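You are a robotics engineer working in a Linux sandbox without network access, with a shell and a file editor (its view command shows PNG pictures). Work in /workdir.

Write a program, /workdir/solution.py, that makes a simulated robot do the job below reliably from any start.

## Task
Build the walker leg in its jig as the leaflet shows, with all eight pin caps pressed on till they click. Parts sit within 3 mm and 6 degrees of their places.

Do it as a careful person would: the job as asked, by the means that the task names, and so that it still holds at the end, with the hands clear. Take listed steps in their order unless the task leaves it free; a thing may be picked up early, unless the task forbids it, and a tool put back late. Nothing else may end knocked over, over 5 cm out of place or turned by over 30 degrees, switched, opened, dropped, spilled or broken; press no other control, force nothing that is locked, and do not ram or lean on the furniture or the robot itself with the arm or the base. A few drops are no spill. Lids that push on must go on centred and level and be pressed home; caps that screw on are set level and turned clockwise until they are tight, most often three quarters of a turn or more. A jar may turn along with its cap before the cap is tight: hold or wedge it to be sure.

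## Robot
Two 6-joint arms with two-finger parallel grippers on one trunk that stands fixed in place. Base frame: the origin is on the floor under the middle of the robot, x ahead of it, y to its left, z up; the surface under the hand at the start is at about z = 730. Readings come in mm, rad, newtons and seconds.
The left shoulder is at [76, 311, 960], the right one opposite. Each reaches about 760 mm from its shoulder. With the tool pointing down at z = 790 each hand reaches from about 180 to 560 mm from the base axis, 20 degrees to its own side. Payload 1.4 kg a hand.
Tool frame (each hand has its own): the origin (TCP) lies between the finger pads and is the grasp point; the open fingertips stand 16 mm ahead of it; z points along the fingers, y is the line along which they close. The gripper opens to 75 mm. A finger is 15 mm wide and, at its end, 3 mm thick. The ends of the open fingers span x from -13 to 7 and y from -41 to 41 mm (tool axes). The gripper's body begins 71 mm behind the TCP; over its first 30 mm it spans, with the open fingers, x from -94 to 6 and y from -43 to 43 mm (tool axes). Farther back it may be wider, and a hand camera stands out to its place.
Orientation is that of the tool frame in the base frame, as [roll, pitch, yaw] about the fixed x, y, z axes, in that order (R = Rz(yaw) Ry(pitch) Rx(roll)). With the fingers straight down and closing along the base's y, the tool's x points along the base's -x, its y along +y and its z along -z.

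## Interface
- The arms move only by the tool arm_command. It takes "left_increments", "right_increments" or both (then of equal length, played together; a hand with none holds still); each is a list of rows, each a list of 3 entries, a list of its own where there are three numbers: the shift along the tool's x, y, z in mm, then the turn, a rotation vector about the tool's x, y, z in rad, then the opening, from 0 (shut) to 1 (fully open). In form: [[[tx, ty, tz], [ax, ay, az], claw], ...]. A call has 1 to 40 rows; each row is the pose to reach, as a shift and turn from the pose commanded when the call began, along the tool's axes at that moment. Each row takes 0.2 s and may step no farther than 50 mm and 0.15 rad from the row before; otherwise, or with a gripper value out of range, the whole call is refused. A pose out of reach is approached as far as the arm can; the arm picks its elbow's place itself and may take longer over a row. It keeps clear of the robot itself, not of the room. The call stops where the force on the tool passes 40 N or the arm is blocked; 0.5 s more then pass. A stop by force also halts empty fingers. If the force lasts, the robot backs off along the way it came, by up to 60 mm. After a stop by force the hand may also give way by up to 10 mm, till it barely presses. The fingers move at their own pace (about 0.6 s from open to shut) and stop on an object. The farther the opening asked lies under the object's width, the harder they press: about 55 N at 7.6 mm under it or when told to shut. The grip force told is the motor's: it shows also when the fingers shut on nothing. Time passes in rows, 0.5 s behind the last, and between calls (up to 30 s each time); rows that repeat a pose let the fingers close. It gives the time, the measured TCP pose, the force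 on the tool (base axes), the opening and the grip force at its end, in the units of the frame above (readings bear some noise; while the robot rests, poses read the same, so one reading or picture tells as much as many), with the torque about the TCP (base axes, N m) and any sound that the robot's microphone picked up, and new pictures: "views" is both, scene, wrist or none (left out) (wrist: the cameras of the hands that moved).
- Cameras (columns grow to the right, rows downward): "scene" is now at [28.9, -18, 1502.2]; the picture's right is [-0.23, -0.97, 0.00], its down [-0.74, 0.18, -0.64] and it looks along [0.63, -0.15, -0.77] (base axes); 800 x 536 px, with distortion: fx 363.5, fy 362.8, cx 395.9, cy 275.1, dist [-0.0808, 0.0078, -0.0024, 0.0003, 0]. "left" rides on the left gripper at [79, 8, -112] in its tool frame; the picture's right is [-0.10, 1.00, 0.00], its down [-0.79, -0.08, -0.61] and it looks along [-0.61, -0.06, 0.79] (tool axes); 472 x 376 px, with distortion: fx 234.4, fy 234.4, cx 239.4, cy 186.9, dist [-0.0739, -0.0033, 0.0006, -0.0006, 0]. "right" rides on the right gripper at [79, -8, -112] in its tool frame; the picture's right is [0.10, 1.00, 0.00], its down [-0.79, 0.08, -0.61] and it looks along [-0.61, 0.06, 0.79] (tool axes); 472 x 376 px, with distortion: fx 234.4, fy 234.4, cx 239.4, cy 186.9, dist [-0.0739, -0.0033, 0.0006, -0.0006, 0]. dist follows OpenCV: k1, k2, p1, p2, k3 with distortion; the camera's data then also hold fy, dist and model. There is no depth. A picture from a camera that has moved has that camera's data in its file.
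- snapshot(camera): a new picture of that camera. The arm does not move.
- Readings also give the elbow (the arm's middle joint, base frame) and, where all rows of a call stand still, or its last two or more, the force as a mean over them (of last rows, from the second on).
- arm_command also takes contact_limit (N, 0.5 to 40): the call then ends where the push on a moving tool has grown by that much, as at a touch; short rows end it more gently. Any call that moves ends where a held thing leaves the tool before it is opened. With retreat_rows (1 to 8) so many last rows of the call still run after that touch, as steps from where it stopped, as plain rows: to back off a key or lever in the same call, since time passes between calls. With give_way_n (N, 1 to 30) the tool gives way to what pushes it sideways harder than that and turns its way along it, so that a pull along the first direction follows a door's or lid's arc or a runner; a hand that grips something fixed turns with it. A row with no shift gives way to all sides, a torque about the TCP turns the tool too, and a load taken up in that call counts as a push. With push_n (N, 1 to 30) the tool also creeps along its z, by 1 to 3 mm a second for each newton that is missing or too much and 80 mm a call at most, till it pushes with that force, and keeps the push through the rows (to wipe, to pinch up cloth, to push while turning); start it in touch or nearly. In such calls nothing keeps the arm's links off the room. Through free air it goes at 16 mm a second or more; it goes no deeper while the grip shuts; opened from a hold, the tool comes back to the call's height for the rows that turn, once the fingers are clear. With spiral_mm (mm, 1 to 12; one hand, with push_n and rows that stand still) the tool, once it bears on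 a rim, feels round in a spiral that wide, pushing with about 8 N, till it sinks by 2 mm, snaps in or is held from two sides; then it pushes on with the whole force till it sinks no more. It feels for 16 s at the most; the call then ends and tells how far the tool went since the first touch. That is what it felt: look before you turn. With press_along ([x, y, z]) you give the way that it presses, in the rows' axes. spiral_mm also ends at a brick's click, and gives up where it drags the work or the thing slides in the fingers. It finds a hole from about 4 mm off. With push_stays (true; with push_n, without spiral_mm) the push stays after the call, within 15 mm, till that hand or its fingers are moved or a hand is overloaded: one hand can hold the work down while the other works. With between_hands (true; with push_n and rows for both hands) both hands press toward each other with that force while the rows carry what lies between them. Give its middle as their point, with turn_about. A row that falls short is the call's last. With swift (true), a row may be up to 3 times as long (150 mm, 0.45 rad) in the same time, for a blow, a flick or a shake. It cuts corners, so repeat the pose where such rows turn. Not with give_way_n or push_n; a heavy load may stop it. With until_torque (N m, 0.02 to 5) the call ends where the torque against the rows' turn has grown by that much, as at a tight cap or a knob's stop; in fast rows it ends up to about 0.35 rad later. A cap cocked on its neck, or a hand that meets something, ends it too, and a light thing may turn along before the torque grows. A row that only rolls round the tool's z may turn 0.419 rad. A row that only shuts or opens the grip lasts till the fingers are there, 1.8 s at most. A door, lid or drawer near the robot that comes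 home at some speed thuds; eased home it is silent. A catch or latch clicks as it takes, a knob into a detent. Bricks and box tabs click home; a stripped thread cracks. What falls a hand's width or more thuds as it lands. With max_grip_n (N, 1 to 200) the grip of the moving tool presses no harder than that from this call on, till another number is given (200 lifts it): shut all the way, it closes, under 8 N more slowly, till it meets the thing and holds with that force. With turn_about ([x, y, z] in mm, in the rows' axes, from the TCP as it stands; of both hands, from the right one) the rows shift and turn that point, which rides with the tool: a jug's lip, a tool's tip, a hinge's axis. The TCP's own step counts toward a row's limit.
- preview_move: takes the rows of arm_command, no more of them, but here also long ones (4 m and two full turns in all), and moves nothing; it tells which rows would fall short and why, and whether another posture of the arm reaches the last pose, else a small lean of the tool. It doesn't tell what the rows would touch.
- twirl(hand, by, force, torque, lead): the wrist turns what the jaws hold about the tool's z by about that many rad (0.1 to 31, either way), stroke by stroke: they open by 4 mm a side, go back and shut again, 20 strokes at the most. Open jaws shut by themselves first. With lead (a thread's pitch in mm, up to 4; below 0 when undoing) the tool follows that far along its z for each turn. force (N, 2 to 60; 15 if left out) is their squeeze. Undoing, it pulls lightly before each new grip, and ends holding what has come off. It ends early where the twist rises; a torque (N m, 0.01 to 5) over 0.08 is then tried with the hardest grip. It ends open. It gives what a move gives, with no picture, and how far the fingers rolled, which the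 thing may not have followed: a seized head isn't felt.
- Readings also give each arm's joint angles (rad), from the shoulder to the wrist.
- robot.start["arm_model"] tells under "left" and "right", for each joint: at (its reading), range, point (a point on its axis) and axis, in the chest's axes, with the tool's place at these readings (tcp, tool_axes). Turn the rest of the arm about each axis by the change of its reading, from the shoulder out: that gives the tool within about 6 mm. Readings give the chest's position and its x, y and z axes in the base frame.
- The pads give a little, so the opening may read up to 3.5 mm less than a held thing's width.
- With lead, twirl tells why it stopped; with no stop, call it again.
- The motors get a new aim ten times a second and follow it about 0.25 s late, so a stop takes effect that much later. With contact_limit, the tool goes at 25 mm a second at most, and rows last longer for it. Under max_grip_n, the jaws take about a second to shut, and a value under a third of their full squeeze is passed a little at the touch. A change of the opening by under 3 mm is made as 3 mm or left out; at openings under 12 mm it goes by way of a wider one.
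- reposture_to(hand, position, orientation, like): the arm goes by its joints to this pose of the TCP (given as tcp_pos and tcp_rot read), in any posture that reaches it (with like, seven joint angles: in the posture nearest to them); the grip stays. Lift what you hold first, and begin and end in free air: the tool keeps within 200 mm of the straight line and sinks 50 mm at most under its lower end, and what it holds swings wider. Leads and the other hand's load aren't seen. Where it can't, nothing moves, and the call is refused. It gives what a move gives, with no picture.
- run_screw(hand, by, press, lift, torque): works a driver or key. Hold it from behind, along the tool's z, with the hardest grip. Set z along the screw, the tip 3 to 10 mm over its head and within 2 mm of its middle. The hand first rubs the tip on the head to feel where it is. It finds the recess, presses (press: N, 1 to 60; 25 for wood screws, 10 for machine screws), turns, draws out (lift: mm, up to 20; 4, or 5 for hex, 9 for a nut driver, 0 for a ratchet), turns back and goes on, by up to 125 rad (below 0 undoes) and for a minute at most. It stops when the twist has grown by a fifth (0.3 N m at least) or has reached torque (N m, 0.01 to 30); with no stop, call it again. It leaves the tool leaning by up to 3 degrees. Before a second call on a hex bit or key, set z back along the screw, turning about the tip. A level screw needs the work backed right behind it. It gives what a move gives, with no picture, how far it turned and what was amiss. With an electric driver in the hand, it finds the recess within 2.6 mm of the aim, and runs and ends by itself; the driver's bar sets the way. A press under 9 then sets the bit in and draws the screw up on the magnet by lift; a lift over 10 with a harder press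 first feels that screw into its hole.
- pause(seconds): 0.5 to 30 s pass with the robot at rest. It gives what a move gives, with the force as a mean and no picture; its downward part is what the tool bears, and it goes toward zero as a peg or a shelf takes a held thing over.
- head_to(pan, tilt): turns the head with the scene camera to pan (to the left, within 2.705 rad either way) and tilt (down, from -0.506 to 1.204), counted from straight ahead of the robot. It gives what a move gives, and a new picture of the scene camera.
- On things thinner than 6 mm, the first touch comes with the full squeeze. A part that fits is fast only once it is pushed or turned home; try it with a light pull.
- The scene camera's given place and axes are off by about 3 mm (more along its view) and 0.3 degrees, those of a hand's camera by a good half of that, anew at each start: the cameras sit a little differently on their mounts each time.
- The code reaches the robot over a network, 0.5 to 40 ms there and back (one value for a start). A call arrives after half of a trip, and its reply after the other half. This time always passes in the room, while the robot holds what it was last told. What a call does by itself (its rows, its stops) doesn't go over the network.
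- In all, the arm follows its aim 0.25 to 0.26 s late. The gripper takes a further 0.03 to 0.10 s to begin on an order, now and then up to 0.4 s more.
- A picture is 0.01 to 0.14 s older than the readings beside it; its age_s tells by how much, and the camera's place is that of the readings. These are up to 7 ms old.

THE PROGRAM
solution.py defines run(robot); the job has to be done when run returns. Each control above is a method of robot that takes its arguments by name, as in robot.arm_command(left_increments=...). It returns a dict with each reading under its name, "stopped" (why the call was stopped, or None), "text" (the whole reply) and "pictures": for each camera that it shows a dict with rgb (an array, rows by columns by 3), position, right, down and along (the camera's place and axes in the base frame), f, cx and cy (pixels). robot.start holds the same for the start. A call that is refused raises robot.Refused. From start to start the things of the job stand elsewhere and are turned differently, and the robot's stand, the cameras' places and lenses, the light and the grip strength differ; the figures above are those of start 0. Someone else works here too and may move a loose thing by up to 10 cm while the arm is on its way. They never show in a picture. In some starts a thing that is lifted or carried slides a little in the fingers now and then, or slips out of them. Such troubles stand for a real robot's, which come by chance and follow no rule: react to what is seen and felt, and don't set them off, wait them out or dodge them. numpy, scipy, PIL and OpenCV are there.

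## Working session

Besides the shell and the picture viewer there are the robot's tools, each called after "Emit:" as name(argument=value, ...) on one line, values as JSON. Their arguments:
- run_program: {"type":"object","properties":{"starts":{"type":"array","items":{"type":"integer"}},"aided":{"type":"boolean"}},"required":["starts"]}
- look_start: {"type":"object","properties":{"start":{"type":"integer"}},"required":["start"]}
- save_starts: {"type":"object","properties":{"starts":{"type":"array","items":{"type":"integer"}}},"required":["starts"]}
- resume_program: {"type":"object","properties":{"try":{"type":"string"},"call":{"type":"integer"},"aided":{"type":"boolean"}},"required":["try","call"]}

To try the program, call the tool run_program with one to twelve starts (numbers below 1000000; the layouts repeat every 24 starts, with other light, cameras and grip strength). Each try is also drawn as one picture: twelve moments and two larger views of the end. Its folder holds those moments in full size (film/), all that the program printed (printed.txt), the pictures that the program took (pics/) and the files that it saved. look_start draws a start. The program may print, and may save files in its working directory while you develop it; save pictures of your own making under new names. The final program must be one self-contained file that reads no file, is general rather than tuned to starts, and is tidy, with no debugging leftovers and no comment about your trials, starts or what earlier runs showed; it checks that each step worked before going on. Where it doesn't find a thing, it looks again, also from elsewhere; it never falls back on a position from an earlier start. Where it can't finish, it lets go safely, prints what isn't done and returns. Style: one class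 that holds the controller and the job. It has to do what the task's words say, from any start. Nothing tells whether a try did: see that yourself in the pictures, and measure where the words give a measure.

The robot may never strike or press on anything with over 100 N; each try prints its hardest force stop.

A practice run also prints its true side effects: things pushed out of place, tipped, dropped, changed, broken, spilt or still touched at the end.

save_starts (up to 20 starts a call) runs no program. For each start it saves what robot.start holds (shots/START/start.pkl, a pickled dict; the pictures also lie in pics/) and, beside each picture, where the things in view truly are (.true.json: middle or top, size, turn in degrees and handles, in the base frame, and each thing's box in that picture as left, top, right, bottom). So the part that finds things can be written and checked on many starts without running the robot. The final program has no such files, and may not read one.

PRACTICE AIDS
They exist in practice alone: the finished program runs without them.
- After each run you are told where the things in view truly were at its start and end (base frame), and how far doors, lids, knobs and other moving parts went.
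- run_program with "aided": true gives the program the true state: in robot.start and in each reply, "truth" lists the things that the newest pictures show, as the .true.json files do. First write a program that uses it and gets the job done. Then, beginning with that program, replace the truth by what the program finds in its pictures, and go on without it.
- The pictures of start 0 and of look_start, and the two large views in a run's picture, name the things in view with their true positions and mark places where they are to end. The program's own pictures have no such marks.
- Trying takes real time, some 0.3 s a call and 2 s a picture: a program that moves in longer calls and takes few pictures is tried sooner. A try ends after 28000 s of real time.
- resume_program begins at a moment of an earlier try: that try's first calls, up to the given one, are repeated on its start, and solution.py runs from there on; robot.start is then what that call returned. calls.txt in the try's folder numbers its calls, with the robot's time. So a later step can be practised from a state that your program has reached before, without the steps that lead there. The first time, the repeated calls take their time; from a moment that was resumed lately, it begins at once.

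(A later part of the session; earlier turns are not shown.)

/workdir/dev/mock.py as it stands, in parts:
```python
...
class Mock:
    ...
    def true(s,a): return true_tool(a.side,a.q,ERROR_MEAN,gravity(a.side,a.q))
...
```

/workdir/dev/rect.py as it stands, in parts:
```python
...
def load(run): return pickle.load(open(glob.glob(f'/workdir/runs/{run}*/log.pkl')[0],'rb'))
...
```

```bash
cd /workdir && cat src/80_planning.py src/90_steps.py dev/harness.py dev/x2.py dev/mock.py dev/m.py dev/lib.py dev/rv.py dev/t_survey.py dev/calls.py build.sh
```

```text
    # ------------------------------------------------------------ planning

    def relief(self, without=None):
        board = apply(self.board, np.c_[rounded(*BOARD_SIZE / 2, 1), np.zeros(24)])
        back = board[:, 0].max() + 105
        patches = [(board, BOARD), (np.array([(back, -750), (950, -750), (950, 750), (back, 750)]), BOARD + 230)]
        patches += [patch for body, T in self.built for patch in patches_of(body, self.jig @ T)]
        patches += [(thing.ring, thing.top) for thing in self.loose if thing is not without]
        return relief_of(patches)

    def grasp_costs(self, arm, relief, places, grasps, widths, rise, play, care=1.0):
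        """For each grasp, its least cost over the places that the part may have, and the tool's pose for that."""
        T = places[:, None] @ grasps
        cost = posture_cost(arm.side, arm.error, T, rise, care)
        cost[T[..., 2, 3] - 16 * np.abs(T[..., 2, 2]) < TABLE] = np.inf
        k = np.nonzero(np.isfinite(cost))
        cost[k] += room_cost(relief, T[k], widths[k[1]], play)
        best, each = cost.argmin(0), np.arange(len(grasps))
        return cost[best, each], T[best, each]

    def goal_costs(self, arm, relief, kind, grasps, widths):
        places = np.concatenate([self.jig @ seat @ kind.symmetries for seat in self.open_seats(kind.name)])
        return self.grasp_costs(arm, relief, shifted(places, (SOLE_PROUD if kind.name == 'sole' else 0) * Z), grasps, widths, 45, 10, 1.5)

    def spots(self, relief, kind):
        """Poses on the board, in several turns, round which there is room for a part."""
        flat = np.uint8(np.abs(relief.sharp - BOARD) < 0.5)
        room = cv2.distanceTransform(flat, cv2.DIST_L2, 3)
        p = grid(np.arange(260, 620, 20), np.arange(-340, 341, 20), [BOARD])
        room = at(room, relief_pixels(p))
        p = p[room > min(kind.radius + (35 if kind.name == 'cap' else 14), room.max() - 4)]
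        return pose(p[::len(p) // 30 + 1, None], about(2, np.arange(24) * np.pi / 12)).reshape(-1, 4, 4)

    def route(self, kind, holds, relief):
        """Chooses among the holds (arm, grasps, widths, costs) and says where the part goes next.

        Gives the arm, the number of the grasp, the part's next place and whether that is its seat.
        """
        best = Record(cost=np.inf)
        for arm, grasps, widths, costs in holds:
            cost, T = self.goal_costs(arm, relief, kind, grasps, widths)
            i = (cost + costs).argmin()
            if cost[i] + costs[i] < best.cost:
                best = Record(cost=cost[i] + costs[i], arm=arm, index=i, place=T[i] @ inv(grasps[i]), seat=True)
        if best.cost < REGRASP_COST + min(hold[3].min() for hold in holds):
            return best
        spots = self.spots(relief, kind)
        finals = [(arm, kind.costs + self.goal_costs(arm, relief, kind, kind.grasps, kind.widths)[0]) for arm in self.arms]

        def at_spots(arm, attitude, grasps, widths, costs, play):
            """The cheapest grasp at each spot, and its cost."""
            costs = costs + room_cost(FLAT, attitude @ grasps, widths, play)
            few = cheapest_of_each_turn(grasps, costs)
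            if not len(few):
                return np.zeros(len(spots), int), np.full(len(spots), np.inf)
            cost = posture_cost(arm.side, arm.error, spots[:, None] @ (attitude @ grasps[few]), 45) + costs[few]
            return few[cost.argmin(1)], cost.min(1)

        onward = {}
        for release, rest, penalty in kind.lays:
            key = rest.tobytes()
            if key not in onward:
                ahead = np.min([at_spots(arm, rest @ S, kind.grasps, kind.widths, costs, 18)[1]
                                for arm, costs in finals for S in kind.symmetries[:1 if kind.name == 'cap' else None]], 0)
                onward[key] = np.minimum(ahead, 30 + 10 * (rest[2, 2] == 0) + norm(spots[:, :2, 3] - [380, 0]) / 50)
            for arm, grasps, widths, costs in holds:
                raised = shifted(release, 1.5 * Z)
                index, cost = at_spots(arm, raised, grasps, widths, costs, 7)
                cost += onward[key] + penalty + REGRASP_COST
                for j in np.argsort(cost)[:40]:
                    if cost[j] >= best.cost:
                        break
                    if np.isfinite(room_cost(relief, spots[j] @ raised @ grasps[index[j]], widths[index[j]], 7)):
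                        best = Record(cost=cost[j], arm=arm, index=index[j], place=spots[j] @ raised, seat=False)
        return best if best.cost < np.inf else None

    def plan_pick(self, thing, arms):
        kind, relief, holds, tools = thing.kind, self.relief(thing), [], {}
        for arm in arms:
            cost, T = self.grasp_costs(arm, relief, thing.T @ kind.symmetries, kind.grasps, kind.widths, 40, 14)
            k = np.flatnonzero(np.isfinite(cost))
            if len(k):
                holds.append((arm, kind.grasps[k], kind.widths[k], cost[k] + kind.costs[k] + 0.7 * (arm is not self.busy)))
                tools[arm.name] = T[k], kind.widths[k], kind.grasps[k]
        plan = self.route(kind, holds, relief) if holds else None
        if plan:
            plan.tool, plan.width, plan.grasp = (a[plan.index] for a in tools[plan.arm.name])
        return plan

    def open_seats(self, name):
        return [seat.T for seat in self.seats if seat.name == name and not seat.filled]

    # ------------------------------------------------------------ handling

    def bear(self, arm, steps, point=(0, 0, 0)):
        """Takes the held part through steps of (its pose, the force that it exerts at a point of it, rows)."""
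        back = inv(arm.held.grip)
        return self.play(arm, [(self.steer(arm, T @ back, np.array(force, float), apply(T, [point])[0]), rows) for T, force, rows in steps])

    def pick(self, thing, plan):
        arm, kind = plan.arm, thing.kind
        body, inner = [(kind.body, np.eye(4))], inv(thing.T) @ plan.tool
        arm.claw = 1.0
        self.travel(arm, nudged(plan.tool, 45 * slant(arm.side, self.as_read(arm, plan.tool))))
        thing.T = fit(self.look(arm), body, thing.T, belief((6, 6, 1), (0.01, 0.01, 0.01 if kind.name == 'cap' else 0.1)), COARSE).T
        arm.claw = min(1.0, (plan.width + 18) / OPEN)
        self.lower(arm, thing.T @ inner, 14)
        thing.T = fit(self.look(arm), body, thing.T, belief((2, 2, 1), 0.01)).T
        self.lower(arm, thing.T @ inner, 0)
        self.log('pick', gap(thing.T @ inner, self.tool(arm)))
        grip = inv(self.tool(arm)) @ thing.T
        self.set_opening(arm, 0, 5)
        grip[1, 3] = inv(inner)[1, 3]
        arm.held = Record(kind=kind, grip=grip, width=plan.width)
        self.loose = [t for t in self.loose if t is not thing]
        self.move(arm, shifted(self.tool(arm), 40 * Z))
        self.check_grip(arm, self.look(arm))

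    def release(self, arm):
        """Takes the load off the part, opens the fingers and lifts them clear."""
        self.play(arm, [(arm.q, 2)])
        self.set_opening(arm, arm.held.width + 14)
        arm.held = None
        self.move(arm, shifted(self.tool(arm), 50 * Z), 4)

    def insert(self, arm, seat):
        """Seat: the held part's pose in the jig's frame once it is in."""
        entry, held = ENTRIES[arm.held.kind.name], arm.held
        first = shifted(seat, entry.depth * Z)
        if entry.low:
            corner, toward = apply(first, [entry.low])[0], unit(seat[:3, :3] @ entry.toward)
            first = pose(corner - 3.2 * toward, rot(seat[:3, :3] @ entry.lean)) @ pose(-corner) @ first
        tool = self.jig @ first @ inv(held.grip)
        self.travel(arm, nudged(tool, 38 * slant(arm.side, self.as_read(arm, tool))))
        for height in (13, 5):
            self.lower(arm, self.jig @ first @ inv(held.grip), height)
            self.log('hover %d' % height, gap(self.jig @ first, self.carried(arm)))
            view = self.look(arm)
            ok = self.sight_jig(arm, view)
            found = self.check_grip(arm, view)
            self.log('  seen %s %.2f %.2f' % (ok, view.found.score, found.score), gap(self.jig @ first, self.carried(arm)))
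        first, home = self.jig @ first, self.jig @ seat
        if entry.low:
            side = self.jig[:3, :3] @ toward
            inside = shifted(first, 3.5 * side - 3.5 * Z)
            level = shifted(home, max(entry.depth - 9, 0) * Z)
            steps = [(shifted(first, -3 * Z), 0 * Z, 3), (shifted(first, -3 * Z), -1.5 * Z, 2), (inside, 2.5 * side - 1.5 * Z, 5), (inside, 2.5 * side - 1.5 * Z, 1),
                     (level, 1.5 * side - 3 * Z, 5), (level, -entry.push * Z, 4), (level, -entry.push * Z, 1), (level, -1.5 * Z, 3)]
            text = self.bear(arm, steps, entry.low)
        else:
            touch = shifted(first, -2 * Z)
            steps = [(touch, 0 * Z, 3), (touch, -1.5 * Z, 2)] + [(shifted(first, -4 * Z), 1.0 * d - 2 * Z, 2) for d in (X, Y, -X, -Y)]
            steps += [(home, -3 * Z, 3), (home, -3 * Z, 1)]
            text = self.bear(arm, steps)
            self.log('light', gap(home, self.carried(arm)))
            text = self.bear(arm, [(home, -entry.push * Z, 6), (home, -entry.push * Z, 2), (home, -1.5 * Z, 4)])
        self.jig_doubt = self.jig_doubt + [0.5, 0.5, 1e-5]
        self.log('pressed %s' % [l for l in text.split('\n') if 'sound' in l or 'click' in l], gap(home, self.carried(arm)))
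        view = self.look(arm)
        ok = self.sight_jig(arm, view)
        found = self.check_grip(arm, view)
        self.log('  seen %s %.2f %.2f' % (ok, view.found.score, found.score), gap(home, self.carried(arm)), view, arm)


import pickle, time, traceback, os
np.set_printoptions(suppress=True, precision=2, linewidth=170)
def show(d): return '[%.1f %.1f %.1f|%.2f %.2f %.2f]' % (*d[:3], *np.degrees(d[3:]))
class Logged:
    def __init__(s, robot): s.r = robot; s.start = robot.start; s.Refused = robot.Refused; s.log = [('start', {}, robot.start)]
    def __getattr__(s, name):
        def f(**k):
            r = getattr(s.r, name)(**k); s.log.append((name, k, r)); return r
        return f
    def save(s): pickle.dump(s.log, open('log.pkl', 'wb'))
def truth(robot, name): 
    return [pose([*t['centre'][:2], t['foot_top_z'][0]], about(2, np.radians(t['yaw']))) for t in robot.start['truth'] if t['name'] == name]
def overlay(view, bodies, others=(), sc=3, name=None):
    im = cv2.resize((255 * (view.rgb[..., ::-1] / 255.) ** .7).astype(np.uint8), None, fx=sc, fy=sc, interpolation=cv2.INTER_CUBIC)
    for i, b in enumerate(bodies):
        e = seen_edges(view, [b], [o for o in bodies if o is not b])
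        for x, y in (project(view, e[:, :3]) + .5) * sc - .5: cv2.circle(im, (int(x * 16), int(y * 16)), 12, (255, 0, 255), -1, cv2.LINE_AA, 4)
    if name: cv2.imwrite(name + '.jpg', im[:270 * sc])
    return im
NAME={'hip block':'hip','knee block':'knee','foot block':'foot','foot sole':'sole','thigh link':'thigh','shin link':'shin','pin cap':'cap'}
def _log(self, tag, d=None, view=None, arm=None):
    print(' ', len(self.robot.log) - 1, tag, '' if d is None else show(d))
    if view is not None: overlay(view, self.standing() + ([(arm.held.kind.body, self.carried(arm))] if arm and arm.held else []), name='o%d' % (len(self.robot.log) - 1))
LegBuilder.log = _log
def run(robot):
    robot = Logged(robot); b = LegBuilder(robot); K = b.kinds
    try:
        b.jig = truth(robot, 'leg jig')[0]; b.board = b.jig @ pose([-2, 38, 0]); jig0 = b.jig
        for n, k in NAME.items():
            for T in truth(robot, n):
                p = apply(T, K[k].body.hull); b.loose.append(Record(kind=K[k], T=T, ring=convex(p[:, :2]), top=p[:, 2].max()))
        for a in b.arms: b.park(a)
        for a in b.arms[::-1]: b.calibrate(a); b.park(a)
        for seat in b.seats[:13]:
            plans = [(b.plan_pick(t, b.arms), t) for t in b.loose if t.kind.name == seat.name]
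            plan, thing = min([p for p in plans if p[0]], key=lambda p: p[0].cost + 20 * (not p[0].seat))
            print(len(robot.log), seat.name, plan.arm.name, plan.seat, '%.1f' % plan.cost, 'lean %.0f' % np.degrees(np.arccos(-plan.tool[2, 2])))
            arm = plan.arm
            if b.busy and b.busy is not arm: b.park(b.busy)
            b.busy = arm
            try:
                b.pick(thing, plan)
                if not plan.seat:
                    T = plan.place @ inv(arm.held.grip); b.travel(arm, shifted(T, 35 * Z)); b.lower(arm, T, 10); b.lower(arm, T, -2); P = b.carried(arm); b.release(arm)
                    P = fit(b.look(arm), [(thing.kind.body, np.eye(4))], P, belief(3, .05), COARSE).T; p = apply(P, thing.kind.body.hull)
                    thing = Record(kind=thing.kind, T=P, ring=convex(p[:, :2]), top=p[:, 2].max()); b.loose.append(thing)
                    plan = b.plan_pick(thing, b.arms); print('  again', plan.arm.name, plan.seat, '%.1f' % plan.cost)
                    if plan.arm is not arm: b.park(arm)
                    arm = b.busy = plan.arm; b.pick(thing, plan)
                kind = thing.kind; held = arm.held
                plan = b.route(kind, [(arm, inv(held.grip)[None], np.array([held.width]), np.array([-50.]))], b.relief())
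                seat = min([s for s in b.seats if s.name == seat.name and not s.filled], key=lambda s: norm((b.jig @ s.T)[:2, 3] - plan.place[:2, 3]))
                place = shifted(inv(b.jig) @ plan.place, -SOLE_PROUD * Z * (seat.name == 'sole'))
                print('  lean at seat %.0f' % np.degrees(np.arccos(-(plan.place @ inv(held.grip))[2, 2])), plan.seat, '%.1f' % (plan.cost + 50))
                b.insert(arm, place); P = b.carried(arm); b.release(arm)
                view = b.look(arm); b.sight_jig(arm, view)
                found = fit(view, [(kind.body, np.eye(4))], b.jig @ place, belief(3, 0.03), (5, 4) + FINE, b.standing())
                seat.filled = True; b.built.append((kind.body, place))
                b.log('RESULT %.2f jig %s' % (found.score, show(gap(jig0, b.jig))), gap(b.jig @ place, found.T), view)
            except Setback as e:
                print('SETBACK', e); break
    except Exception: traceback.print_exc()
    robot.save(); print('.\n' * 1)
"""Offline stand-in for the robot: ideal kinematics, flat-shaded pictures, snap physics.  usage: exec after solution.py"""
import json, pickle
COL={'jig':(70,72,76),'hip':(225,225,220),'knee':(220,190,40),'foot':(225,110,35),'sole':(62,64,68),'thigh':(190,35,30),'shin':(35,90,200),'cap':(22,22,24)}
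TN={'hip block':'hip','knee block':'knee','foot block':'foot','foot sole':'sole','thigh link':'thigh','shin link':'shin','pin cap':'cap'}
def render(view, things, board):
    S=2; H,W=view.rgb.shape[:2]; im=np.full((H*S,W*S,3),(150,152,160),np.uint8); eye=view.T[:3,3]; L=unit(np.array([.4,.3,1.]))
    def poly(rings,col):
        P=[along(np.vstack([r,r[:1]]),25) for r in rings]
        if min(((p-eye)@view.T[:3,2]).min() for p in P)<5:
            P=[p[(p-eye)@view.T[:3,2]>5] for p in P]
            if min(map(len,P))<3: return
        cv2.fillPoly(im,[np.round(np.clip((project(view,p)+.5)*S-.5,-8000,8000)*16).astype(np.int32) for p in P],tuple(map(float,col)),shift=4)
    def body(walls,T,col,floor=None):
        e=apply(inv(T),[eye])[0]
        for A,B,lo,hi in sorted(walls,key=lambda w:w[3]*np.sign(e[2])):
            n=np.cross(np.c_[unit(B-A),np.zeros(len(A))],Z)
            for i in np.argsort(-norm((A+B)/2-e[:2])):
                if n[i,:2]@(e[:2]-A[i])>0: poly([apply(T,[(*A[i],lo),(*B[i],lo),(*B[i],hi),(*A[i],hi)])],np.array(col)*(.55+.3*(T[:3,:3]@n[i])@L))
            rings=np.split(A,np.flatnonzero(norm(B[:-1]-A[1:])>1e-9)+1); z=hi if e[2]>hi else lo if e[2]<lo else None
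            if z is not None: poly([apply(T,np.c_[r,np.full(len(r),z)]) for r in rings],np.array(floor if floor and lo==0 else col)*(.7+.3*abs(T[:3,2]@L)))
    r=rounded(*BOARD_SIZE/2,1); body([(r,np.roll(r,-1,0),-12,0)],board,(60,100,75))
    for t in sorted(things,key=lambda t:(t.name!='jig',round((t.T[2,3])/4),-norm(t.T[:3,3]-eye))): body(SHAPES[t.name].walls,t.T,COL[t.name],(130,130,135) if t.name=='jig' else None)
    im=cv2.GaussianBlur(cv2.resize(im,(W,H),interpolation=cv2.INTER_AREA),(0,0),.6)
    return np.clip(im+np.random.normal(0,1.5,im.shape),0,255).astype(np.uint8)
class Mock:
    class Refused(Exception): pass
    def __init__(s,n,things=None,board=None):
        s.start=st=pickle.load(open(f'/workdir/shots/{n}/start.pkl','rb')); s.t=0; s.calls=0; s.pics=0
        tr=json.load(open(f'/workdir/shots/{n}/pics/000_scene.true.json'))['things']; st['truth']=tr
        P=lambda t: pose([*t['centre'][:2],t['foot_top_z'][0]],about(2,np.radians(t['yaw'])))
        s.jig=[P(t) for t in tr if t['name']=='leg jig'][0]
        s.board=board if board is not None else pose(s.jig[:3,3]+[38,2,0],about(2,-np.pi/2))
        s.things=[Record(name='jig',T=s.jig)]+(things or [Record(name=TN[t['name']],T=P(t)) for t in tr if t['name'] in TN])
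        s.h={}
        for h,side in(('left',1),('right',-1)):
            T=pose(st[h+'_tcp_pos'],Rotation.from_euler('xyz',st[h+'_tcp_rot']).as_matrix()); q=inverse(side,T)
            s.h[h]=Record(side=side,cmd=T,q=q,w=75.,held=None,mount=inv(T)@make_view(st['pictures'][h]).T)
        s.seats=seats_of_leg(); s.head=st['head pan, tilt']; s.scene=dict(st['pictures']['scene'])
    def true(s,a): return true_tool(a.side,a.q,ERROR_MEAN,gravity(a.side,a.q))
    def reply(s,text='',pics={}):
        r={'t':s.t,'stopped':None,'text':text,'pictures':pics,'head pan, tilt':s.head}
        for h,a in s.h.items():
            T=forward(a.side,a.q); r[h+'_tcp_pos']=T[:3,3].tolist(); r[h+'_tcp_rot']=Rotation.from_matrix(T[:3,:3]).as_euler('xyz').tolist(); r[h+'_gripper_width']=a.w; r[h+'_grasp_force']=54.*(a.held is not None)
        return r
    def snapshot(s,camera):
        s.pics+=1; p=dict(s.scene if camera=='scene' else s.start['pictures'][camera]); v=make_view(p)
        if camera!='scene': a=s.h[camera]; v.T=s.true(a)@a.mount
        p['rgb']=render(v,s.things,s.board); return s.reply(pics={camera:p})
    def head_to(s,pan,tilt):
        T=make_view(s.scene).T; R=about(2,pan)@about(1,tilt-s.head[1])@about(2,-s.head[0])@T[:3,:3]; s.head=[pan,tilt]
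        s.scene.update(right=R[:,0],down=R[:,1],along=R[:,2]); return s.snapshot('scene')
    def preview_move(s,**k): return s.reply()
    def arm_command(s,views=None,**k):
        s.calls+=1; text=''
        for h,a in s.h.items():
            rows=k.get(h+'_increments')
            if not rows: continue
            assert len(rows)<=40; last=np.eye(4); s.t+=.2*len(rows)+.5
            for i,(p,v,c) in enumerate(rows):
                T=pose(p,rot(v)); d=gap(last,T); last=T; assert type(c) is float and 0<=c<=1
                if norm(d[:3])>50 or norm(d[3:])>.15: raise s.Refused('row %d'%i)
                q=inverse(a.side,a.cmd@T)
                if reach_margin(q)<0: text+='out of reach'; print('MOCK out of reach',q)
                elif trunk_gap(a.cmd@T)<-8 and c>0: print('MOCK trunk',trunk_gap(a.cmd@T))
            a.cmd=a.cmd@T; a.q=inverse(a.side,a.cmd); tool=s.true(a)
            if a.held is None and c*75<a.w-1:
                for t in s.things[1:]:
                    y=np.linspace(-37,37,149); pts=apply(inv(t.T)@tool,grid([-3,1,5],y,[6,10,14])); hit=inside(SHAPES[t.name],pts,0.0).reshape(3,-1,3).any((0,2))&(abs(y)<a.w/2)
                    if hit.any() and c*75<np.ptp(y[hit]):
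                        a.w=np.ptp(y[hit])-.5; t.T=shifted(t.T,-tool[:3,1]*(y[hit].max()+y[hit].min())/2); a.held=t; a.grip=inv(tool)@t.T; break
            if a.held is not None:
                t=a.held; P=tool@a.grip; Q=None
                for seat in s.seats:
                    for S in (KINDS[t.name].symmetries if seat.name==t.name else ()):
                        d=gap(s.jig@seat.T@S,P)
                        if norm(d[:2])<4 and d[2]<(SOLE_PROUD if t.name=='sole' else 1) and norm(d[3:])<.14 and c==0 and not seat.filled: Q=s.jig@seat.T@S; a.seat=seat
                if Q is not None: text+='sound: a click'*(t.name=='cap'); a.home=Q; P=shifted(Q,7*Z*(t.name=='sole'))
                else:
                    pts=apply(P,SHAPES[t.name].hull); on=(abs(apply(inv(s.board),pts)[:,:2])<BOARD_SIZE/2).all(1); P=shifted(P,max(0,(np.where(on,BOARD,TABLE)-pts[:,2]).max())*Z)
                if c*75>a.w+2:
                    if getattr(a,'home',None) is not None and norm(a.home[:3,3]-P[:3,3])<14: t.T=a.home; a.seat.filled=True
                    else:
                        k_=KINDS[t.name]; R=max([r@S for r in k_.rests[:1]+[l[1] for l in k_.lays] for S in k_.symmetries],key=lambda r:r[2,:3]@P[2,:3])
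                        u=np.cross(P[:3,:3]@R[2,:3],Z); Rn=rot(u/max(norm(u),1e-9)*np.arcsin(min(1,norm(u))))@P[:3,:3]; m=apply(P,[k_.centre])[0]
                        t.T=shifted(resting(SHAPES[t.name],Rn),[m[0],m[1],BOARD])
                    a.held=a.home=None
                else:
                    t.T=P; T=P@inv(a.grip); a.q=joints_for(a.side,T,ERROR_MEAN,gravity(a.side,a.q))
            if a.held is None: a.w=c*75
        return s.reply(text)
import sys,os,time; os.makedirs('/tmp/mock',exist_ok=True); src=open('/workdir/solution.py').read(); os.chdir('/tmp/mock')
exec(compile(src,'/workdir/solution.py','exec')); exec(compile(open('/workdir/dev/mock.py').read(),'/workdir/dev/mock.py','exec')); KINDS=catalogue()
for n in sys.argv[1:]:
    t0=time.time(); m=Mock(int(n)); run(m); print('MOCK',n,'filled',sum(s.filled for s in m.seats),'calls',m.calls,'pics',m.pics,'t %.0f cpu %.0f'%(m.t,time.time()-t0))
import sys,pickle,time,glob;sys.path.insert(0,'/workdir/dev')
from rect import load
from eng import sheet
from plot import scatter
exec(''.join(open(f).read() for f in sorted(glob.glob('/workdir/src/[0-9]*.py'))))
exec(open('/workdir/dev/harness.py').read())
def readT(r,h): return pose(r[h+'_tcp_pos'],Rotation.from_euler('xyz',r[h+'_tcp_rot']).as_matrix())
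exec(open('/workdir/dev/lib.py').read())
import json
def shot(n):
    st=pickle.load(open(f'/workdir/shots/{n}/start.pkl','rb')); tr=json.load(open(f'/workdir/shots/{n}/pics/000_scene.true.json'))['things']
    return make_view(st['pictures']['scene']),tr
def top(view,res=2.,z=745):
    g=grid(np.arange(820,160,-res),np.arange(620,-620,-res),[z]); px=project(view,g).reshape(int(660/res),-1,2).astype(np.float32)
    return cv2.remap(view.rgb,px,None,cv2.INTER_CUBIC)
if __name__=='__main__':
    ims=[top(shot(n)[0],2.5)[...,::-1].copy() for n in map(int,sys.argv[1:])]
    for im,n in zip(ims,sys.argv[1:]): cv2.putText(im,n,(4,18),0,.6,(0,255,255),2)
    cv2.imwrite('/tmp/m.png',np.vstack([np.hstack(ims[i:i+3]) for i in range(0,len(ims),3)]))
TN={'hip block':'hip','knee block':'knee','foot block':'foot','foot sole':'sole','thigh link':'thigh','shin link':'shin','pin cap':'cap'}
def mask_arms(view,n):
    st=pickle.load(open(f'/workdir/shots/{n}/start.pkl','rb')); m=np.zeros(view.free.shape,np.uint8)
    for h,s in(('left',1),('right',-1)):
        T,P,_=chain(s,inverse(s,readT(st,h)))
        pts=[(p,62) for p in along(np.array(P[:5]),25)]+[(p,22) for p in apply(T,np.vstack([HAND_BODY,fingers(75,along(FINGER,15))]))]+[(p,55) for p in along(np.array([P[4],apply(T,[(-44,0,-70)])[0]]),25)]
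        for p,r in pts:
            u=project(view,p[None])[0]; cv2.circle(m,(int(u[0]),int(u[1])),int(r*view.f[0]/((p-view.T[:3,3])@view.T[:3,2])),1,-1)
    view.free&=m==0
exec(open('/workdir/dev/rv.py').read().replace("__name__=='__main__'","0"))
ims=[]
for n in map(int,sys.argv[1:]):
    v,tr=shot(n); mask_arms(v,n); t0=time.time(); B=find_board(v); t1=time.time()
    if B is None: print(n,'no board',v.free.mean()); continue
    j=[t for t in tr if t['name']=='leg jig'][0]; Jt=pose([*j['centre'][:2],742],about(2,np.radians(j['yaw'])))
    J=find_jig(v,B,[(SHAPES['jig'],np.eye(4))]); t2=time.time()
    H=hints(v,covered(B,BOARD_SIZE+200)&~covered(Jt,(312,130)),list(TN.values())); t3=time.time()
    out=[]
    for name in TN.values():
        P=np.array([t['centre'] for t in tr if TN.get(t['name'])==name]).reshape(-1,3); vis=at(v.free,project(v,P)) if len(P) else []
        hs=[h for h in H if h.name==name]; ok=[len(P) and norm(P[:,:2]-h.xy).min()<(10 if name=='cap' else 22) for h in hs]
        miss=sum(s and not any(norm(p[:2]-h.xy)<(10 if name=='cap' else 22) for h in hs) for p,s in zip(P,vis))
        out.append(name[:2]+':'+''.join(('%d' if o else '(%d)')%min(9,h.score*10) for h,o in zip(hs,ok))+' MISS'*miss)
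    im=top(v,2.)[...,::-1].copy(); cv2.putText(im,str(n),(4,18),0,.6,(0,255,255),2)
    for h in H: cv2.putText(im,h.name[0]+'%d'%min(9,h.score*10),(int((620-h.xy[1])/2),int((820-h.xy[0])/2)),0,.35,(255,0,255),1)
    ims.append(im[20:,60:-60])
    print(n,(B[:2,3]-Jt[:2,3]).round(),'%.0f'%np.degrees(yaw_of(B)),None if J is None else gap(Jt,J)[[0,1,5]]*[1,1,57.3],' '.join(out))
print(t1-t0,t2-t1,t3-t2)
ims=ims[:9]+[ims[0]*0]*(-len(ims[:9])%3);cv2.imwrite('/tmp/m.png',np.vstack([np.hstack(ims[i:i+3]) for i in range(0,len(ims),3)]))
exec(open('/workdir/dev/lib.py').read())
A=load(sys.argv[1]);lo,hi=int(sys.argv[2]),int(sys.argv[3])
for i,e in enumerate(A):
    if not lo<=i<=hi: continue
    n,k,r=e[:3]
    hs=[h for h in('left','right') if h+'_increments' in k]
    if not hs or n!='arm_command': print(i,n,{a:b for a,b in k.items() if 'incr' not in a});continue
    h=hs[0];w=k[h+'_increments']
    print(i,r['t'],h[0],len(w),'d',np.round(w[-1][0],1),'c%.2f'%w[-1][2],{a:b for a,b in k.items() if a not in(h+'_increments','views','press_along')} or '',r[h+'_tcp_pos'],'q',np.delete(r[h+'_joint angles'],2),'F',r[h+'_contact_force'],r[h+'_gripper_width'],r['stopped'] or '',[(a,b) for a,b in r.items() if a not in A[0][2] and not any(s in a for s in('truth','mean force','allow a turn','stops so','stopped in'))] or '')
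#!/bin/bash
cd /workdir; cat src/[0-9]*.py "$@" > solution.py; python3 -c "import ast;ast.parse(open('solution.py').read())"
```

```bash
cd /workdir && ls shots runs start0/pics && cat mont.py && python3 -c "
import json
print(json.dumps(json.load(open('shots/20/pics/000_scene.true.json')))[:2500])"; ls runs/017*/ runs/017*/film | head -60
```

```text
runs:
003_start2
004_start0
005_start14
006_start22
007_start1
008_start1
009_start1
010_start1
011_start5
012_start5
013_start1
013_start5
014_start5
015_start1
015_start5
016_start5
017_start5

shots:
0
1
10
11
12
13
14
15
16
17
18
19
2
20
21
22
23
24
25
26
27
28
29
3
30
31
4
5
6
7
8
9

start0/pics:
000_left.json
000_left.png
000_right.json
000_right.png
000_scene.json
000_scene.png
import sys,cv2,numpy as np
# usage: mont.py out cols scale files...
out=sys.argv[1];cols=int(sys.argv[2]);sc=float(sys.argv[3]);fs=sys.argv[4:]
ims=[cv2.imread(f) for f in fs]
ims=[cv2.resize(i,None,fx=sc,fy=sc,interpolation=cv2.INTER_CUBIC if sc>1 else cv2.INTER_AREA) for i in ims]
h=max(i.shape[0] for i in ims);w=max(i.shape[1] for i in ims)
rows=(len(ims)+cols-1)//cols
M=np.zeros((rows*h,cols*w,3),np.uint8)
for k,i in enumerate(ims):
    i=i.copy();cv2.putText(i,'/'.join(fs[k].split('/')[-3:]),(3,12),0,0.4,(0,255,255),1)
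    M[k//cols*h:k//cols*h+i.shape[0],k%cols*w:k%cols*w+i.shape[1]]=i
cv2.imwrite(out,M)
{"time_s": 0.0, "things": [{"name": "leg jig", "centre": [492.0, -42.0, 751.0], "size": [300.0, 118.0, 18.0], "yaw": -90.0, "tilt": 0, "foot_top_z": [742.0, 760.0], "box": [330, 249, 463, 311]}, {"name": "hip block", "centre": [512.0, 178.0, 758.0], "size": [49.0, 54.0, 32.0], "yaw": -17.0, "tilt": 0, "foot_top_z": [742.0, 774.0], "box": [271, 268, 287, 292]}, {"name": "knee block", "centre": [617.0, 127.0, 758.0], "size": [52.0, 54.0, 32.0], "yaw": -10.0, "tilt": 0, "foot_top_z": [742.0, 774.0], "box": [296, 241, 304, 251]}, {"name": "foot block", "centre": [713.0, 274.0, 752.0], "size": [40.0, 79.0, 32.0], "yaw": -12.0, "tilt": 25, "foot_top_z": [729.0, 775.0]}, {"name": "foot sole", "centre": [598.0, -84.0, 750.0], "size": [18.0, 84.0, 16.0], "yaw": 22.0, "tilt": 0, "foot_top_z": [742.0, 758.0], "box": [385, 228, 419, 248]}, {"name": "thigh link", "centre": [397.0, 225.0, 746.0], "size": [89.0, 14.0, 8.0], "yaw": -28.0, "tilt": 0, "foot_top_z": [742.0, 750.0], "box": [246, 313, 274, 352]}, {"name": "thigh link", "centre": [529.0, 253.0, 746.0], "size": [89.0, 14.0, 8.0], "yaw": -172.0, "tilt": 0, "foot_top_z": [742.0, 750.0], "box": [247, 261, 256, 296]}, {"name": "shin link", "centre": [353.0, 110.0, 737.0], "size": [104.0, 14.0, 8.0], "yaw": 84.0, "tilt": 90, "foot_top_z": [730.0, 744.0], "box": [292, 346, 345, 353]}, {"name": "shin link", "centre": [386.0, -41.0, 746.0], "size": [104.0, 14.0, 8.0], "yaw": 85.0, "tilt": 0, "foot_top_z": [742.0, 750.0], "box": [369, 321, 419, 329]}, {"name": "pin cap", "centre": [462.0, -386.0, 748.0], "size": [14.0, 14.0, 12.0], "yaw": -179.0, "tilt": 0, "foot_top_z": [742.0, 754.0]}, {"name": "pin cap", "centre": [472.0, -281.0, 748.0], "size":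 [14.0, 14.0, 12.0], "yaw": -35.0, "tilt": 0, "foot_top_z": [742.0, 754.0], "box": [496, 275, 503, 283]}, {"name": "pin cap", "centre": [370.0, -406.0, 736.0], "size": [14.0, 14.0, 12.0], "yaw": -29.0, "tilt": 0, "foot_top_z": [730.0, 742.0], "box": [564, 314, 572, 322]}, {"name": "pin cap", "centre": [626.0, -177.0, 748.0], "size": [14.0, 14.0, 12.0], "yaw": 122.0, "tilt": 0, "foot_top_z": [742.0, 754.0], "box": [437, 224, 444, 231]}, {"name": "pin cap", "centre": [608.0, -225.0, 748.0], "size": [14.0, 14.0, 12.0], "yaw": 12.0, "tilt": 0, "foot_top_z": [742.0, 754.0]}, {"name": "pin cap", "centre": [371.0, -192.0, 748.0], "size": [14.0, 14.0, 12.0], "yaw": 125.0, "tilt": 0, "foot_top_z": [742.0, 754.0], "box": [465, 321, 472, 329]}, {"name": "pin cap", "centre": [472.0, -214.0
runs/017_start5/:
calls.txt
film
film.png
log.pkl
o102.jpg
o106.jpg
o123.jpg
o127.jpg
o143.jpg
o147.jpg
o164.jpg
o168.jpg
o184.jpg
o188.jpg
o204.jpg
o208.jpg
o224.jpg
o228.jpg
o244.jpg
o248.jpg
o264.jpg
o268.jpg
o284.jpg
o288.jpg
o44.jpg
o48.jpg
o63.jpg
o67.jpg
o83.jpg
o87.jpg
pics
printed.txt
solution.py

runs/017_start5/film:
00_0s.png
01_25s.png
02_47s.png
03_69s.png
04_98s.png
05_129s.png
06_154s.png
07_195s.png
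08_247s.png
09_308s.png
10_373s.png
11_447s.png
```

View /workdir/start0/pics/000_scene.png

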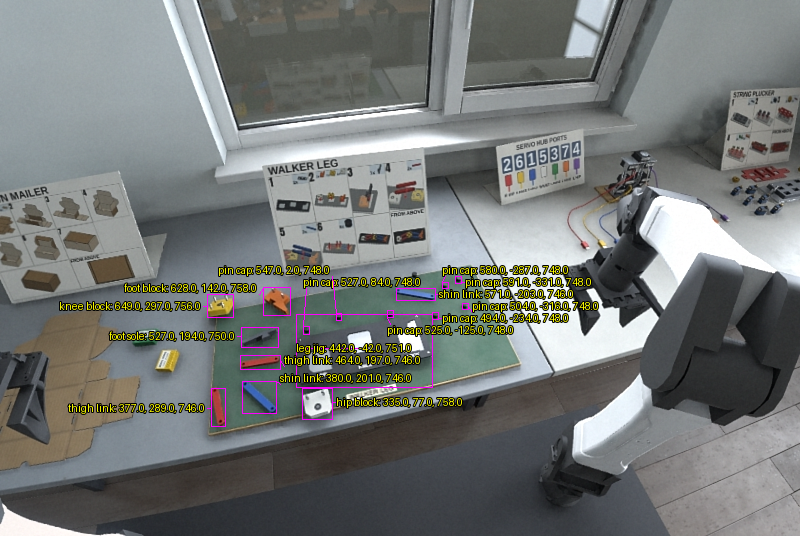

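```bash
cd /workdir && python3 -c "
import json
for n in range(24):
    tr=json.load(open(f'shots/{n}/pics/000_scene.true.json'))['things']
    j=tr[0]
    o=[]
    for t in tr[1:]:
        c=t['centre']
        if t['tilt'] or t['foot_top_z'][0]<741 or c[0]>640 or c[0]<320: o.append('%s(%d,%d|t%d z%d)'%(t['name'].replace(' block','').replace(' link','').replace('foot sole','sole').replace('pin ',''),c[0],c[1],t['tilt'],t['foot_top_z'][0]))
    print(n,'J',j['centre'][:2],j['yaw'],len(tr),' '.join(o))
"; cat runs/017_start5/printed.txt | head -60
```

```text
0 J [442.0, -42.0] -90.0 16 knee(649,297|t24 z729)
1 J [442.0, 8.0] -90.0 16 cap(311,-230|t0 z730) green project board(480,10|t0 z730)
2 J [492.0, -42.0] -90.0 16 hip(701,57|t24 z729) knee(668,288|t0 z742) foot(359,55|t33 z729) shin(693,-304|t15 z729) cap(377,-408|t0 z730)
3 J [342.0, 0.0] -84.0 16 knee(596,293|t21 z729) foot(266,220|t21 z729) thigh(281,320|t0 z742) cap(262,-309|t0 z730) cap(293,-191|t0 z742)
4 J [392.0, -92.0] -90.0 16 hip(479,281|t16 z729) thigh(288,147|t0 z742) cap(259,-368|t0 z730) cap(294,-411|t0 z742) cap(284,-248|t0 z742) cap(331,-459|t0 z730)
5 J [392.0, -92.0] -90.0 16 thigh(426,277|t12 z730) shin(272,141|t0 z742) cap(307,-230|t0 z742) cap(270,-386|t0 z742) cap(301,-201|t0 z742) cap(319,-338|t0 z742)
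6 J [442.0, -42.0] -90.0 16 hip(515,326|t19 z730) foot(652,0|t24 z729) thigh(291,252|t180 z730)
7 J [392.0, -42.0] -90.0 16 hip(564,325|t15 z730) knee(424,320|t18 z729) sole(255,-67|t90 z720) thigh(273,55|t0 z742) shin(256,258|t23 z729) cap(281,-312|t0 z742) cap(601,-131|t0 z730)
8 J [342.0, 58.0] -90.0 16 knee(473,429|t15 z729) sole(228,92|t0 z742) shin(285,271|t0 z742) shin(561,-136|t180 z730) cap(248,162|t0 z742) cap(259,-284|t0 z742) cap(230,-143|t0 z742) cap(224,-88|t0 z742) cap(248,43|t0 z742)
9 J [392.0, -92.0] -90.0 16 knee(602,204|t17 z729) sole(604,-230|t90 z730) shin(283,9|t0 z742) cap(275,-277|t0 z742)
10 J [442.0, -92.0] -90.0 16 shin(466,268|t14 z729) cap(306,-456|t0 z730) cap(354,-453|t0 z730) cap(452,-458|t0 z730)
11 J [442.0, -42.0] -90.0 16 hip(514,327|t16 z730) shin(410,-400|t28 z729) cap(652,-42|t0 z730)
12 J [442.0, 8.0] -90.0 16 shin(303,319|t90 z730) cap(472,-348|t0 z730)
13 J [442.0, 8.0] -90.0 16 hip(615,383|t17 z730)
14 J [349.0, -21.0] 89.0 16 thigh(548,325|t19 z729) shin(273,220|t0 z742) shin(604,-46|t0 z730) cap(600,-176|t0 z730) cap(603,-241|t0 z730)
15 J [331.0, -13.0] 91.0 16 hip(328,319|t18 z729) shin(223,157|t0 z742) cap(233,-301|t0 z742) cap(229,-59|t0 z742) cap(262,-211|t0 z742)
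16 J [392.0, 8.0] -90.0 16 knee(537,382|t13 z729) thigh(257,122|t0 z730) shin(349,361|t16 z729) cap(299,-3|t0 z742) cap(300,-74|t0 z742) cap(261,-31|t0 z730) cap(300,-176|t0 z742) cap(410,-358|t0 z730)
17 J [442.0, 58.0] -90.0 16 hip(619,428|t19 z730) thigh(314,42|t21 z729) cap(655,-46|t0 z730) cap(311,-205|t0 z730)
18 J [442.0, -42.0] -90.0 16 hip(474,320|t18 z729)
19 J [442.0, -42.0] -90.0 16 foot(653,14|t28 z729) shin(315,-177|t29 z729) cap(316,-399|t0 z730)
20 J [492.0, -42.0] -90.0 16 foot(713,274|t25 z729) shin(353,110|t90 z730) cap(370,-406|t0 z730)
21 J [442.0, 8.0] -90.0 16 shin(308,262|t90 z730) shin(648,-76|t31 z729) cap(444,-360|t0 z730)
22 J [256.0, -134.0] 93.0 16 hip(500,227|t16 z728) thigh(279,73|t0 z742) cap(354,-510|t0 z730) cap(576,-206|t86 z727)
23 J [392.0, 8.0] -90.0 16 knee(599,343|t20 z729) sole(272,-37|t0 z742) thigh(303,198|t0 z742) thigh(594,4|t29 z729) shin(297,261|t0 z742) cap(279,-289|t0 z742) cap(274,-257|t0 z742)
29 hip left True 0.9 lean 0
  33 pick [-0.1 -0.1 -0.5|0.06 -0.41 0.15]
  lean at seat 0 False 6.2
  39 hover 13 [0.5 1.3 14.7|1.32 -0.23 -0.01]
  40   seen False 0.00 0.68 [0.5 0.9 15.1|1.22 -0.19 -0.20]
  41 hover 5 [-0.7 -0.5 3.1|0.17 0.03 -0.06]
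  42   seen False 0.00 0.70 [-0.7 -0.5 3.0|0.15 0.05 -0.09]
  43 pressed [] [5.7 -4.5 1.6|-0.59 -0.98 0.32]
  44   seen False 0.00 0.67 [5.8 -4.4 1.5|-0.47 -1.04 0.36]
  48 RESULT 0.34 jig [0.0 0.0 0.0|0.00 0.00 0.00] [4.4 2.8 -10.3|-1.77 1.13 0.07]
49 knee left True 1.4 lean 15
  53 pick [0.4 -3.3 1.0|0.02 -0.11 -0.45]
  lean at seat 15 True 0.3
  58 hover 13 [-8.9 10.1 -0.2|1.94 3.18 1.39]
  59   seen True 0.65 0.73 [-9.2 10.5 -0.1|1.92 2.67 1.21]
  60 hover 5 [-1.3 1.4 2.2|0.59 -0.09 0.19]
  61   seen True 0.66 0.74 [-2.1 1.4 2.5|0.56 0.07 0.23]
  62 pressed [] [-0.2 -0.9 0.7|0.30 -0.12 -0.21]
  63   seen True 0.69 0.73 [-0.3 -0.7 0.6|0.27 -0.09 -0.14]
  67 RESULT 0.79 jig [-0.3 -0.6 0.0|0.00 0.00 -0.07] [-0.6 -0.2 0.5|-0.15 0.04 -0.17]
68 foot right True 3.7 lean 30
  73 pick [-1.4 2.2 1.1|0.28 -0.28 0.31]
  lean at seat 31 True 1.1
  78 hover 13 [1.1 0.7 13.9|-1.28 -0.14 1.22]
  79   seen True 0.62 0.81 [0.4 -0.7 13.7|-1.44 -0.02 1.22]
  80 hover 5 [-1.2 -1.2 5.1|-0.39 0.05 0.37]
  81   seen True 0.59 0.79 [-1.4 -0.4 5.2|-0.27 0.09 0.49]
  82 pressed [] [0.5 -1.1 0.1|0.12 -0.01 -0.46]
  83   seen True 0.55 0.61 [0.4 -1.0 -0.1|0.05 0.10 -0.47]
  87 RESULT 0.71 jig [-0.0 -1.0 0.0|0.00 0.00 -0.02] [-0.0 -0.6 -0.2|0.63 -0.10 -0.60]
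88 sole right True 0.8 lean 0
  92 pick [0.1 -1.2 -0.4|-0.45 -0.07 -0.26]
  lean at seat 1 False 6.8
  97 hover 13 [1.4 0.6 15.1|-1.34 0.80 0.02]
  98   seen True 0.47 0.68 [0.7 0.8 15.1|-1.52 0.91 -0.04]
  99 hover 5 [-0.7 1.0 5.2|-0.16 0.49 0.18]
  100   seen True 0.55 0.65 [-0.9 0.8 5.3|-0.35 0.61 0.05]
  101 pressed [] [1.8 -2.9 8.1|0.34 -0.69 -0.45]
  102   seen False 0.44 0.66 [1.8 -3.0 8.1|-0.04 -0.53 -0.36]
  106 RESULT 0.49 jig [0.1 -0.9 0.0|0.00 0.00 -0.00] [1.7 -0.4 0.7|-0.10 0.22 -0.09]
107 thigh left True 2.0 lean 0
  112 pick [0.8 -1.4 -0.7|-0.13 0.11 0.06]
  lean at seat 0 True 0.0
  117 hover 13 [-0.1 -0.2 15.8|-1.08 0.82 -1.00]
  118   seen True 0.55 0.63 [1.5 -1.3 16.5|-1.44 0.63 -0.83]
  119 hover 5 [-0.6 0.6 4.3|-0.59 0.48 -0.41]
  120   seen True 0.52 0.66 [-1.4 1.5 4.1|-0.29 0.59 -0.24]
  121 light [0.1 0.0 -0.9|0.78 0.05 0.23]
  122 pressed [] [-0.2 -0.4 -1.1|0.64 0.12 0.27]
  123   seen True 0.55 0.73 [-0.2 -0.5 -0.7|0.44 0.00 0.12]
  127 RESULT 0.74 jig [-1.3 -0.1 0.0|0.00 0.00 -0.01] [0.1 0.5 1.0|-1.11 -0.45 -0.59]
128 thigh left True 1.6 lean 8
  132 pick [0.7 -0.4 -0.3|0.16 -0.11 -0.06]
  lean at seat 7 True 0.1
  137 hover 13 [-1.2 -2.1 16.3|1.08 -1.35 -1.74]
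  138   seen True 0.44 0.36 [-1.9 -0.7 16.7|0.89 -1.47 -1.31]
  139 hover 5 [-0.5 2.0 2.9|0.36 0.09 -0.25]
  140   seen True 0.39 0.38 [-0.8 1.6 3.2|0.49 0.08 -0.07]
  141 light [-1.5 -1.2 -2.1|-0.17 0.60 0.35]
  142 pressed [] [0.2 -2.6 -4.3|-0.46 0.24 0.40]
```

```bash
cd /workdir && sed -n 60,140p runs/017_start5/printed.txt | grep -v hover; python3 - <<'E'
import pickle
A=pickle.load(open('/workdir/runs/017_start5/log.pkl','rb'))
for i in (203,204,205):
    r=A[i][2]; print(i,A[i][0],{k:v for k,v in r.items() if k not in('pictures','truth','text') and not k.startswith('left_') and not k.startswith('right_')})
print(A[203][2]['text'])
print([k for k in A[203][2] if k.startswith('left')]); print({k:v for k,v in A[204][2]['pictures'][list(A[204][2]['pictures'])[0]].items() if k!='rgb'})
E
```

```text
  142 pressed [] [0.2 -2.6 -4.3|-0.46 0.24 0.40]
  143   seen True 0.40 0.43 [0.2 -2.1 -4.7|-0.62 0.14 0.64]
  147 RESULT 0.61 jig [-1.6 -1.2 0.0|0.00 0.00 -0.19] [-0.7 1.5 4.6|-2.57 -0.79 -0.76]
148 shin right True 2.0 lean 8
  153 pick [0.9 -0.9 -0.0|0.06 -0.02 0.02]
  lean at seat 8 True 0.1
  159   seen True 0.58 0.85 [-0.1 0.1 15.4|1.18 1.10 0.62]
  161   seen True 0.55 0.80 [-0.7 0.2 5.6|0.11 0.28 0.76]
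  162 light [0.3 0.9 -0.3|-0.12 0.01 -0.32]
  163 pressed [] [0.5 1.2 -0.2|-0.08 -0.24 -0.28]
  164   seen True 0.63 0.79 [0.6 1.0 -0.2|0.16 -0.16 -0.28]
  168 RESULT 0.88 jig [-1.4 -0.5 0.0|0.00 0.00 -0.17] [0.1 0.2 -0.3|0.24 0.24 0.02]
169 shin right True 1.5 lean 8
  173 pick [2.2 1.5 2.0|0.03 0.14 -0.09]
  lean at seat 8 True 0.1
  179   seen True 0.60 0.83 [-1.1 -0.6 14.8|1.51 0.99 0.94]
  181   seen True 0.61 0.85 [1.6 0.1 6.3|0.35 0.21 0.41]
  182 light [-0.2 -0.7 -0.4|-0.30 -0.03 -0.43]
  183 pressed [] [0.1 -0.7 -0.4|-0.25 -0.23 -0.49]
  184   seen True 0.61 0.80 [0.1 -0.5 -0.1|-0.04 -0.33 -0.48]
  188 RESULT 0.85 jig [-0.8 -0.9 0.0|0.00 0.00 -0.21] [-0.2 0.3 -0.4|0.26 0.13 -0.26]
189 cap right True 0.0 lean 0
  193 pick [-0.6 -0.7 0.3|-0.26 -0.26 -0.04]
  lean at seat 0 True 0.0
  199   seen False 0.39 0.61 [-0.7 3.7 17.4|-1.22 -1.32 0.55]
  201   seen True 0.44 0.61 [0.0 -2.6 3.1|-0.09 -0.30 -0.16]
  202 light [-3.3 -6.6 -8.3|-1.32 0.75 -0.25]
  203 pressed [] [-4.7 -5.9 -11.3|-1.25 1.35 -0.16]
  204   seen True 0.42 0.42 [-3.9 -5.3 -11.6|-1.21 1.35 -0.17]
  208 RESULT 0.15 jig [-1.3 -0.7 0.0|0.00 0.00 -0.13] [0.1 1.4 -0.1|-0.39 0.28 -0.01]
209 cap right True 0.0 lean 0
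  213 pick [-0.7 0.4 1.0|0.08 -0.13 -0.23]
  lean at seat 0 True 0.0
  219   seen False 0.29 0.77 [0.2 1.1 17.4|1.23 1.15 1.31]
  221   seen False 0.28 0.77 [-0.1 -0.0 4.0|0.39 0.50 0.20]
  222 light [-2.3 -0.3 -11.2|-0.45 0.30 -0.34]
  223 pressed [] [-5.3 -0.9 -15.9|-0.99 0.84 -0.20]
  224   seen True 0.30 0.86 [-5.6 -1.2 -16.9|-0.84 0.86 -0.26]
  228 RESULT 0.17 jig [-0.8 -0.3 0.0|0.00 0.00 -0.03] [0.3 2.1 0.7|0.08 -0.03 0.03]
229 cap right True 0.0 lean 0
  233 pick [-0.5 -0.1 -1.4|0.28 -0.13 -0.21]
  lean at seat 0 False 6.2
  239   seen True 0.45 0.70 [1.4 5.1 17.9|-0.56 -0.39 2.15]
  241   seen True 0.41 0.69 [-0.3 1.2 4.3|-0.28 -0.32 0.49]
  242 light [-4.0 -0.8 -3.6|-0.02 0.95 -0.24]
  243 pressed [] [-4.6 0.8 -3.9|0.71 1.12 -0.15]
  244   seen True 0.34 0.76 [-4.6 0.6 -3.8|0.74 1.05 -0.11]
  248 RESULT 0.72 jig [-0.5 0.6 0.0|0.00 0.00 -0.33] [-4.3 -0.4 -2.7|-0.86 -0.59 -0.02]
249 cap right True 0.0 lean 0
  253 pick [-0.4 -1.7 -0.3|-0.04 0.22 -0.47]
  lean at seat 0 True 0.1
  259   seen True 0.33 0.56 [-0.9 2.5 14.8|-1.22 -0.27 -1.21]
  261   seen True 0.31 0.54 [1.2 1.0 5.6|-0.38 -0.57 -0.34]
  262 light [-0.8 -0.8 0.1|0.42 0.38 0.13]
  263 pressed [] [-0.7 0.1 -0.5|0.63 0.48 0.26]
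  264   seen True 0.33 0.60 [-0.8 -0.1 -0.4|0.52 0.53 0.24]
  268 RESULT 0.79 jig [-0.9 0.2 0.0|0.00 0.00 -0.12] [-0.4 -0.4 -1.2|-0.56 -0.11 -0.01]
269 cap right True 0.0 lean 0
  273 pick [-0.2 0.5 -0.1|-0.15 -0.26 -0.12]
  lean at seat 0 True 0.0
  279   seen True 0.46 0.55 [1.3 1.4 16.2|-1.33 -0.17 0.02]
  281   seen True 0.48 0.40 [-0.1 -0.7 6.6|-0.39 -0.27 -0.20]
  282 light [0.1 0.8 0.3|0.33 0.20 -0.10]
  283 pressed [] [0.2 0.9 -0.3|0.33 0.20 -0.17]
  284   seen True 0.47 0.37 [-0.1 0.5 -0.9|0.37 0.20 -0.19]
  288 RESULT 0.67 jig [-1.1 1.2 0.0|0.00 0.00 0.08] [0.2 -0.1 -1.0|-0.35 -0.50 0.04]
.
203 arm_command {'stopped': None, 't': 311.1, "right joints allow a turn about the tool's z of": [0.175, -3.84], 'chest position': [0.0, 0.0, 959.9], 'chest axes': [[1.0, 0.0, 0.0], [0.0, 1.0, 0.0], [0.0, 0.0, 1.0]], 'head pan, tilt': [-0.251, 1.115]}
204 snapshot {'stopped': None, 'taken': ''}
205 arm_command {'stopped': None, 't': 312.0, "right joints allow a turn about the tool's z of": [0.175, -3.84], 'chest position': [0.0, 0.0, 959.9], 'chest axes': [[1.0, 0.0, 0.0], [0.0, 1.0, 0.0], [0.0, 0.0, 1.0]], 'head pan, tilt': [-0.251, 1.115]}
t: 311.1
left_tcp_pos: [253.7, 479.6, 973.3]
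left_tcp_rot: [-3.114, -0.028, -3.096]
left_contact_force: [1.6, 0.3, 0.5]
left_moment: [-0.01, 0.0, 0.03]
left_gripper_width: 28.1
left_grasp_force: 0.1
left_joint angles: [-0.656, 0.138, 0.0, 1.709, 1.333, 1.564, -0.609]
left_elbow: [105.2, 333.9, 1221.1]
right_tcp_pos: [363.7, -15.1, 785.9]
right_tcp_rot: [-3.051, 0.031, 2.046]
right_contact_force: [-5.0, -3.8, 0.8]
right_moment: [-0.05, -0.09, 0.07]
right_gripper_width: 12.8
right_grasp_force: 53.9
right_joint angles: [0.654, 0.787, 0.0, 1.518, 0.93, 1.587, 1.754]
right_elbow: [223.9, -174.1, 1146.0]
right joints allow a turn about the tool's z of: [0.175, -3.84]
chest position: [0.0, 0.0, 959.9]
chest axes: [[1.0, 0.0, 0.0], [0.0, 1.0, 0.0], [0.0, 0.0, 1.0]]
head pan, tilt: [-0.251, 1.115]
['left_tcp_pos', 'left_tcp_rot', 'left_contact_force', 'left_moment', 'left_gripper_width', 'left_grasp_force', 'left_joint angles', 'left_elbow']
{'position': array([327.9,  59.2, 895.3]), 'right': array([ 0.8387,  0.5367, -0.0928]), 'down': array([ 0.4677, -0.6222,  0.6278]), 'along': array([ 0.2792, -0.5699, -0.7728]), 'f': 234.4, 'cx': 239.4, 'cy': 186.9, 'fy': 234.4, 'dist': array([-0.0739, -0.0033,  0.0006, -0.0006,  0.    ]), 'model': 'radial', 'age_s': 0.043}
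```

```bash
cd /workdir && python3 - <<'E'
import json,glob,collections
c=collections.defaultdict(list)
for f in glob.glob('shots/*/pics/*.true.json'):
    for t in json.load(open(f))['things']:
        if t['name'] not in('leg jig','hip block','knee block','foot block','foot sole','thigh link','shin link','pin cap'): c[t['name']].append((f.split('/')[1],t['centre'],t['size'],t['yaw'],t['tilt']))
for k,v in c.items(): print(k,len(v),v[:3])
E
python3 dev/rv.py 2 6 11 14 17 22
```

```text
green project board 3 [('1', [480.0, 10.0, 736.0], [700.0, 320.0, 12.0], -90.0, 0), ('1', [480.0, 10.0, 736.0], [700.0, 320.0, 12.0], -90.0, 0), ('1', [480.0, 10.0, 736.0], [700.0, 320.0, 12.0], -90.0, 0)]
```

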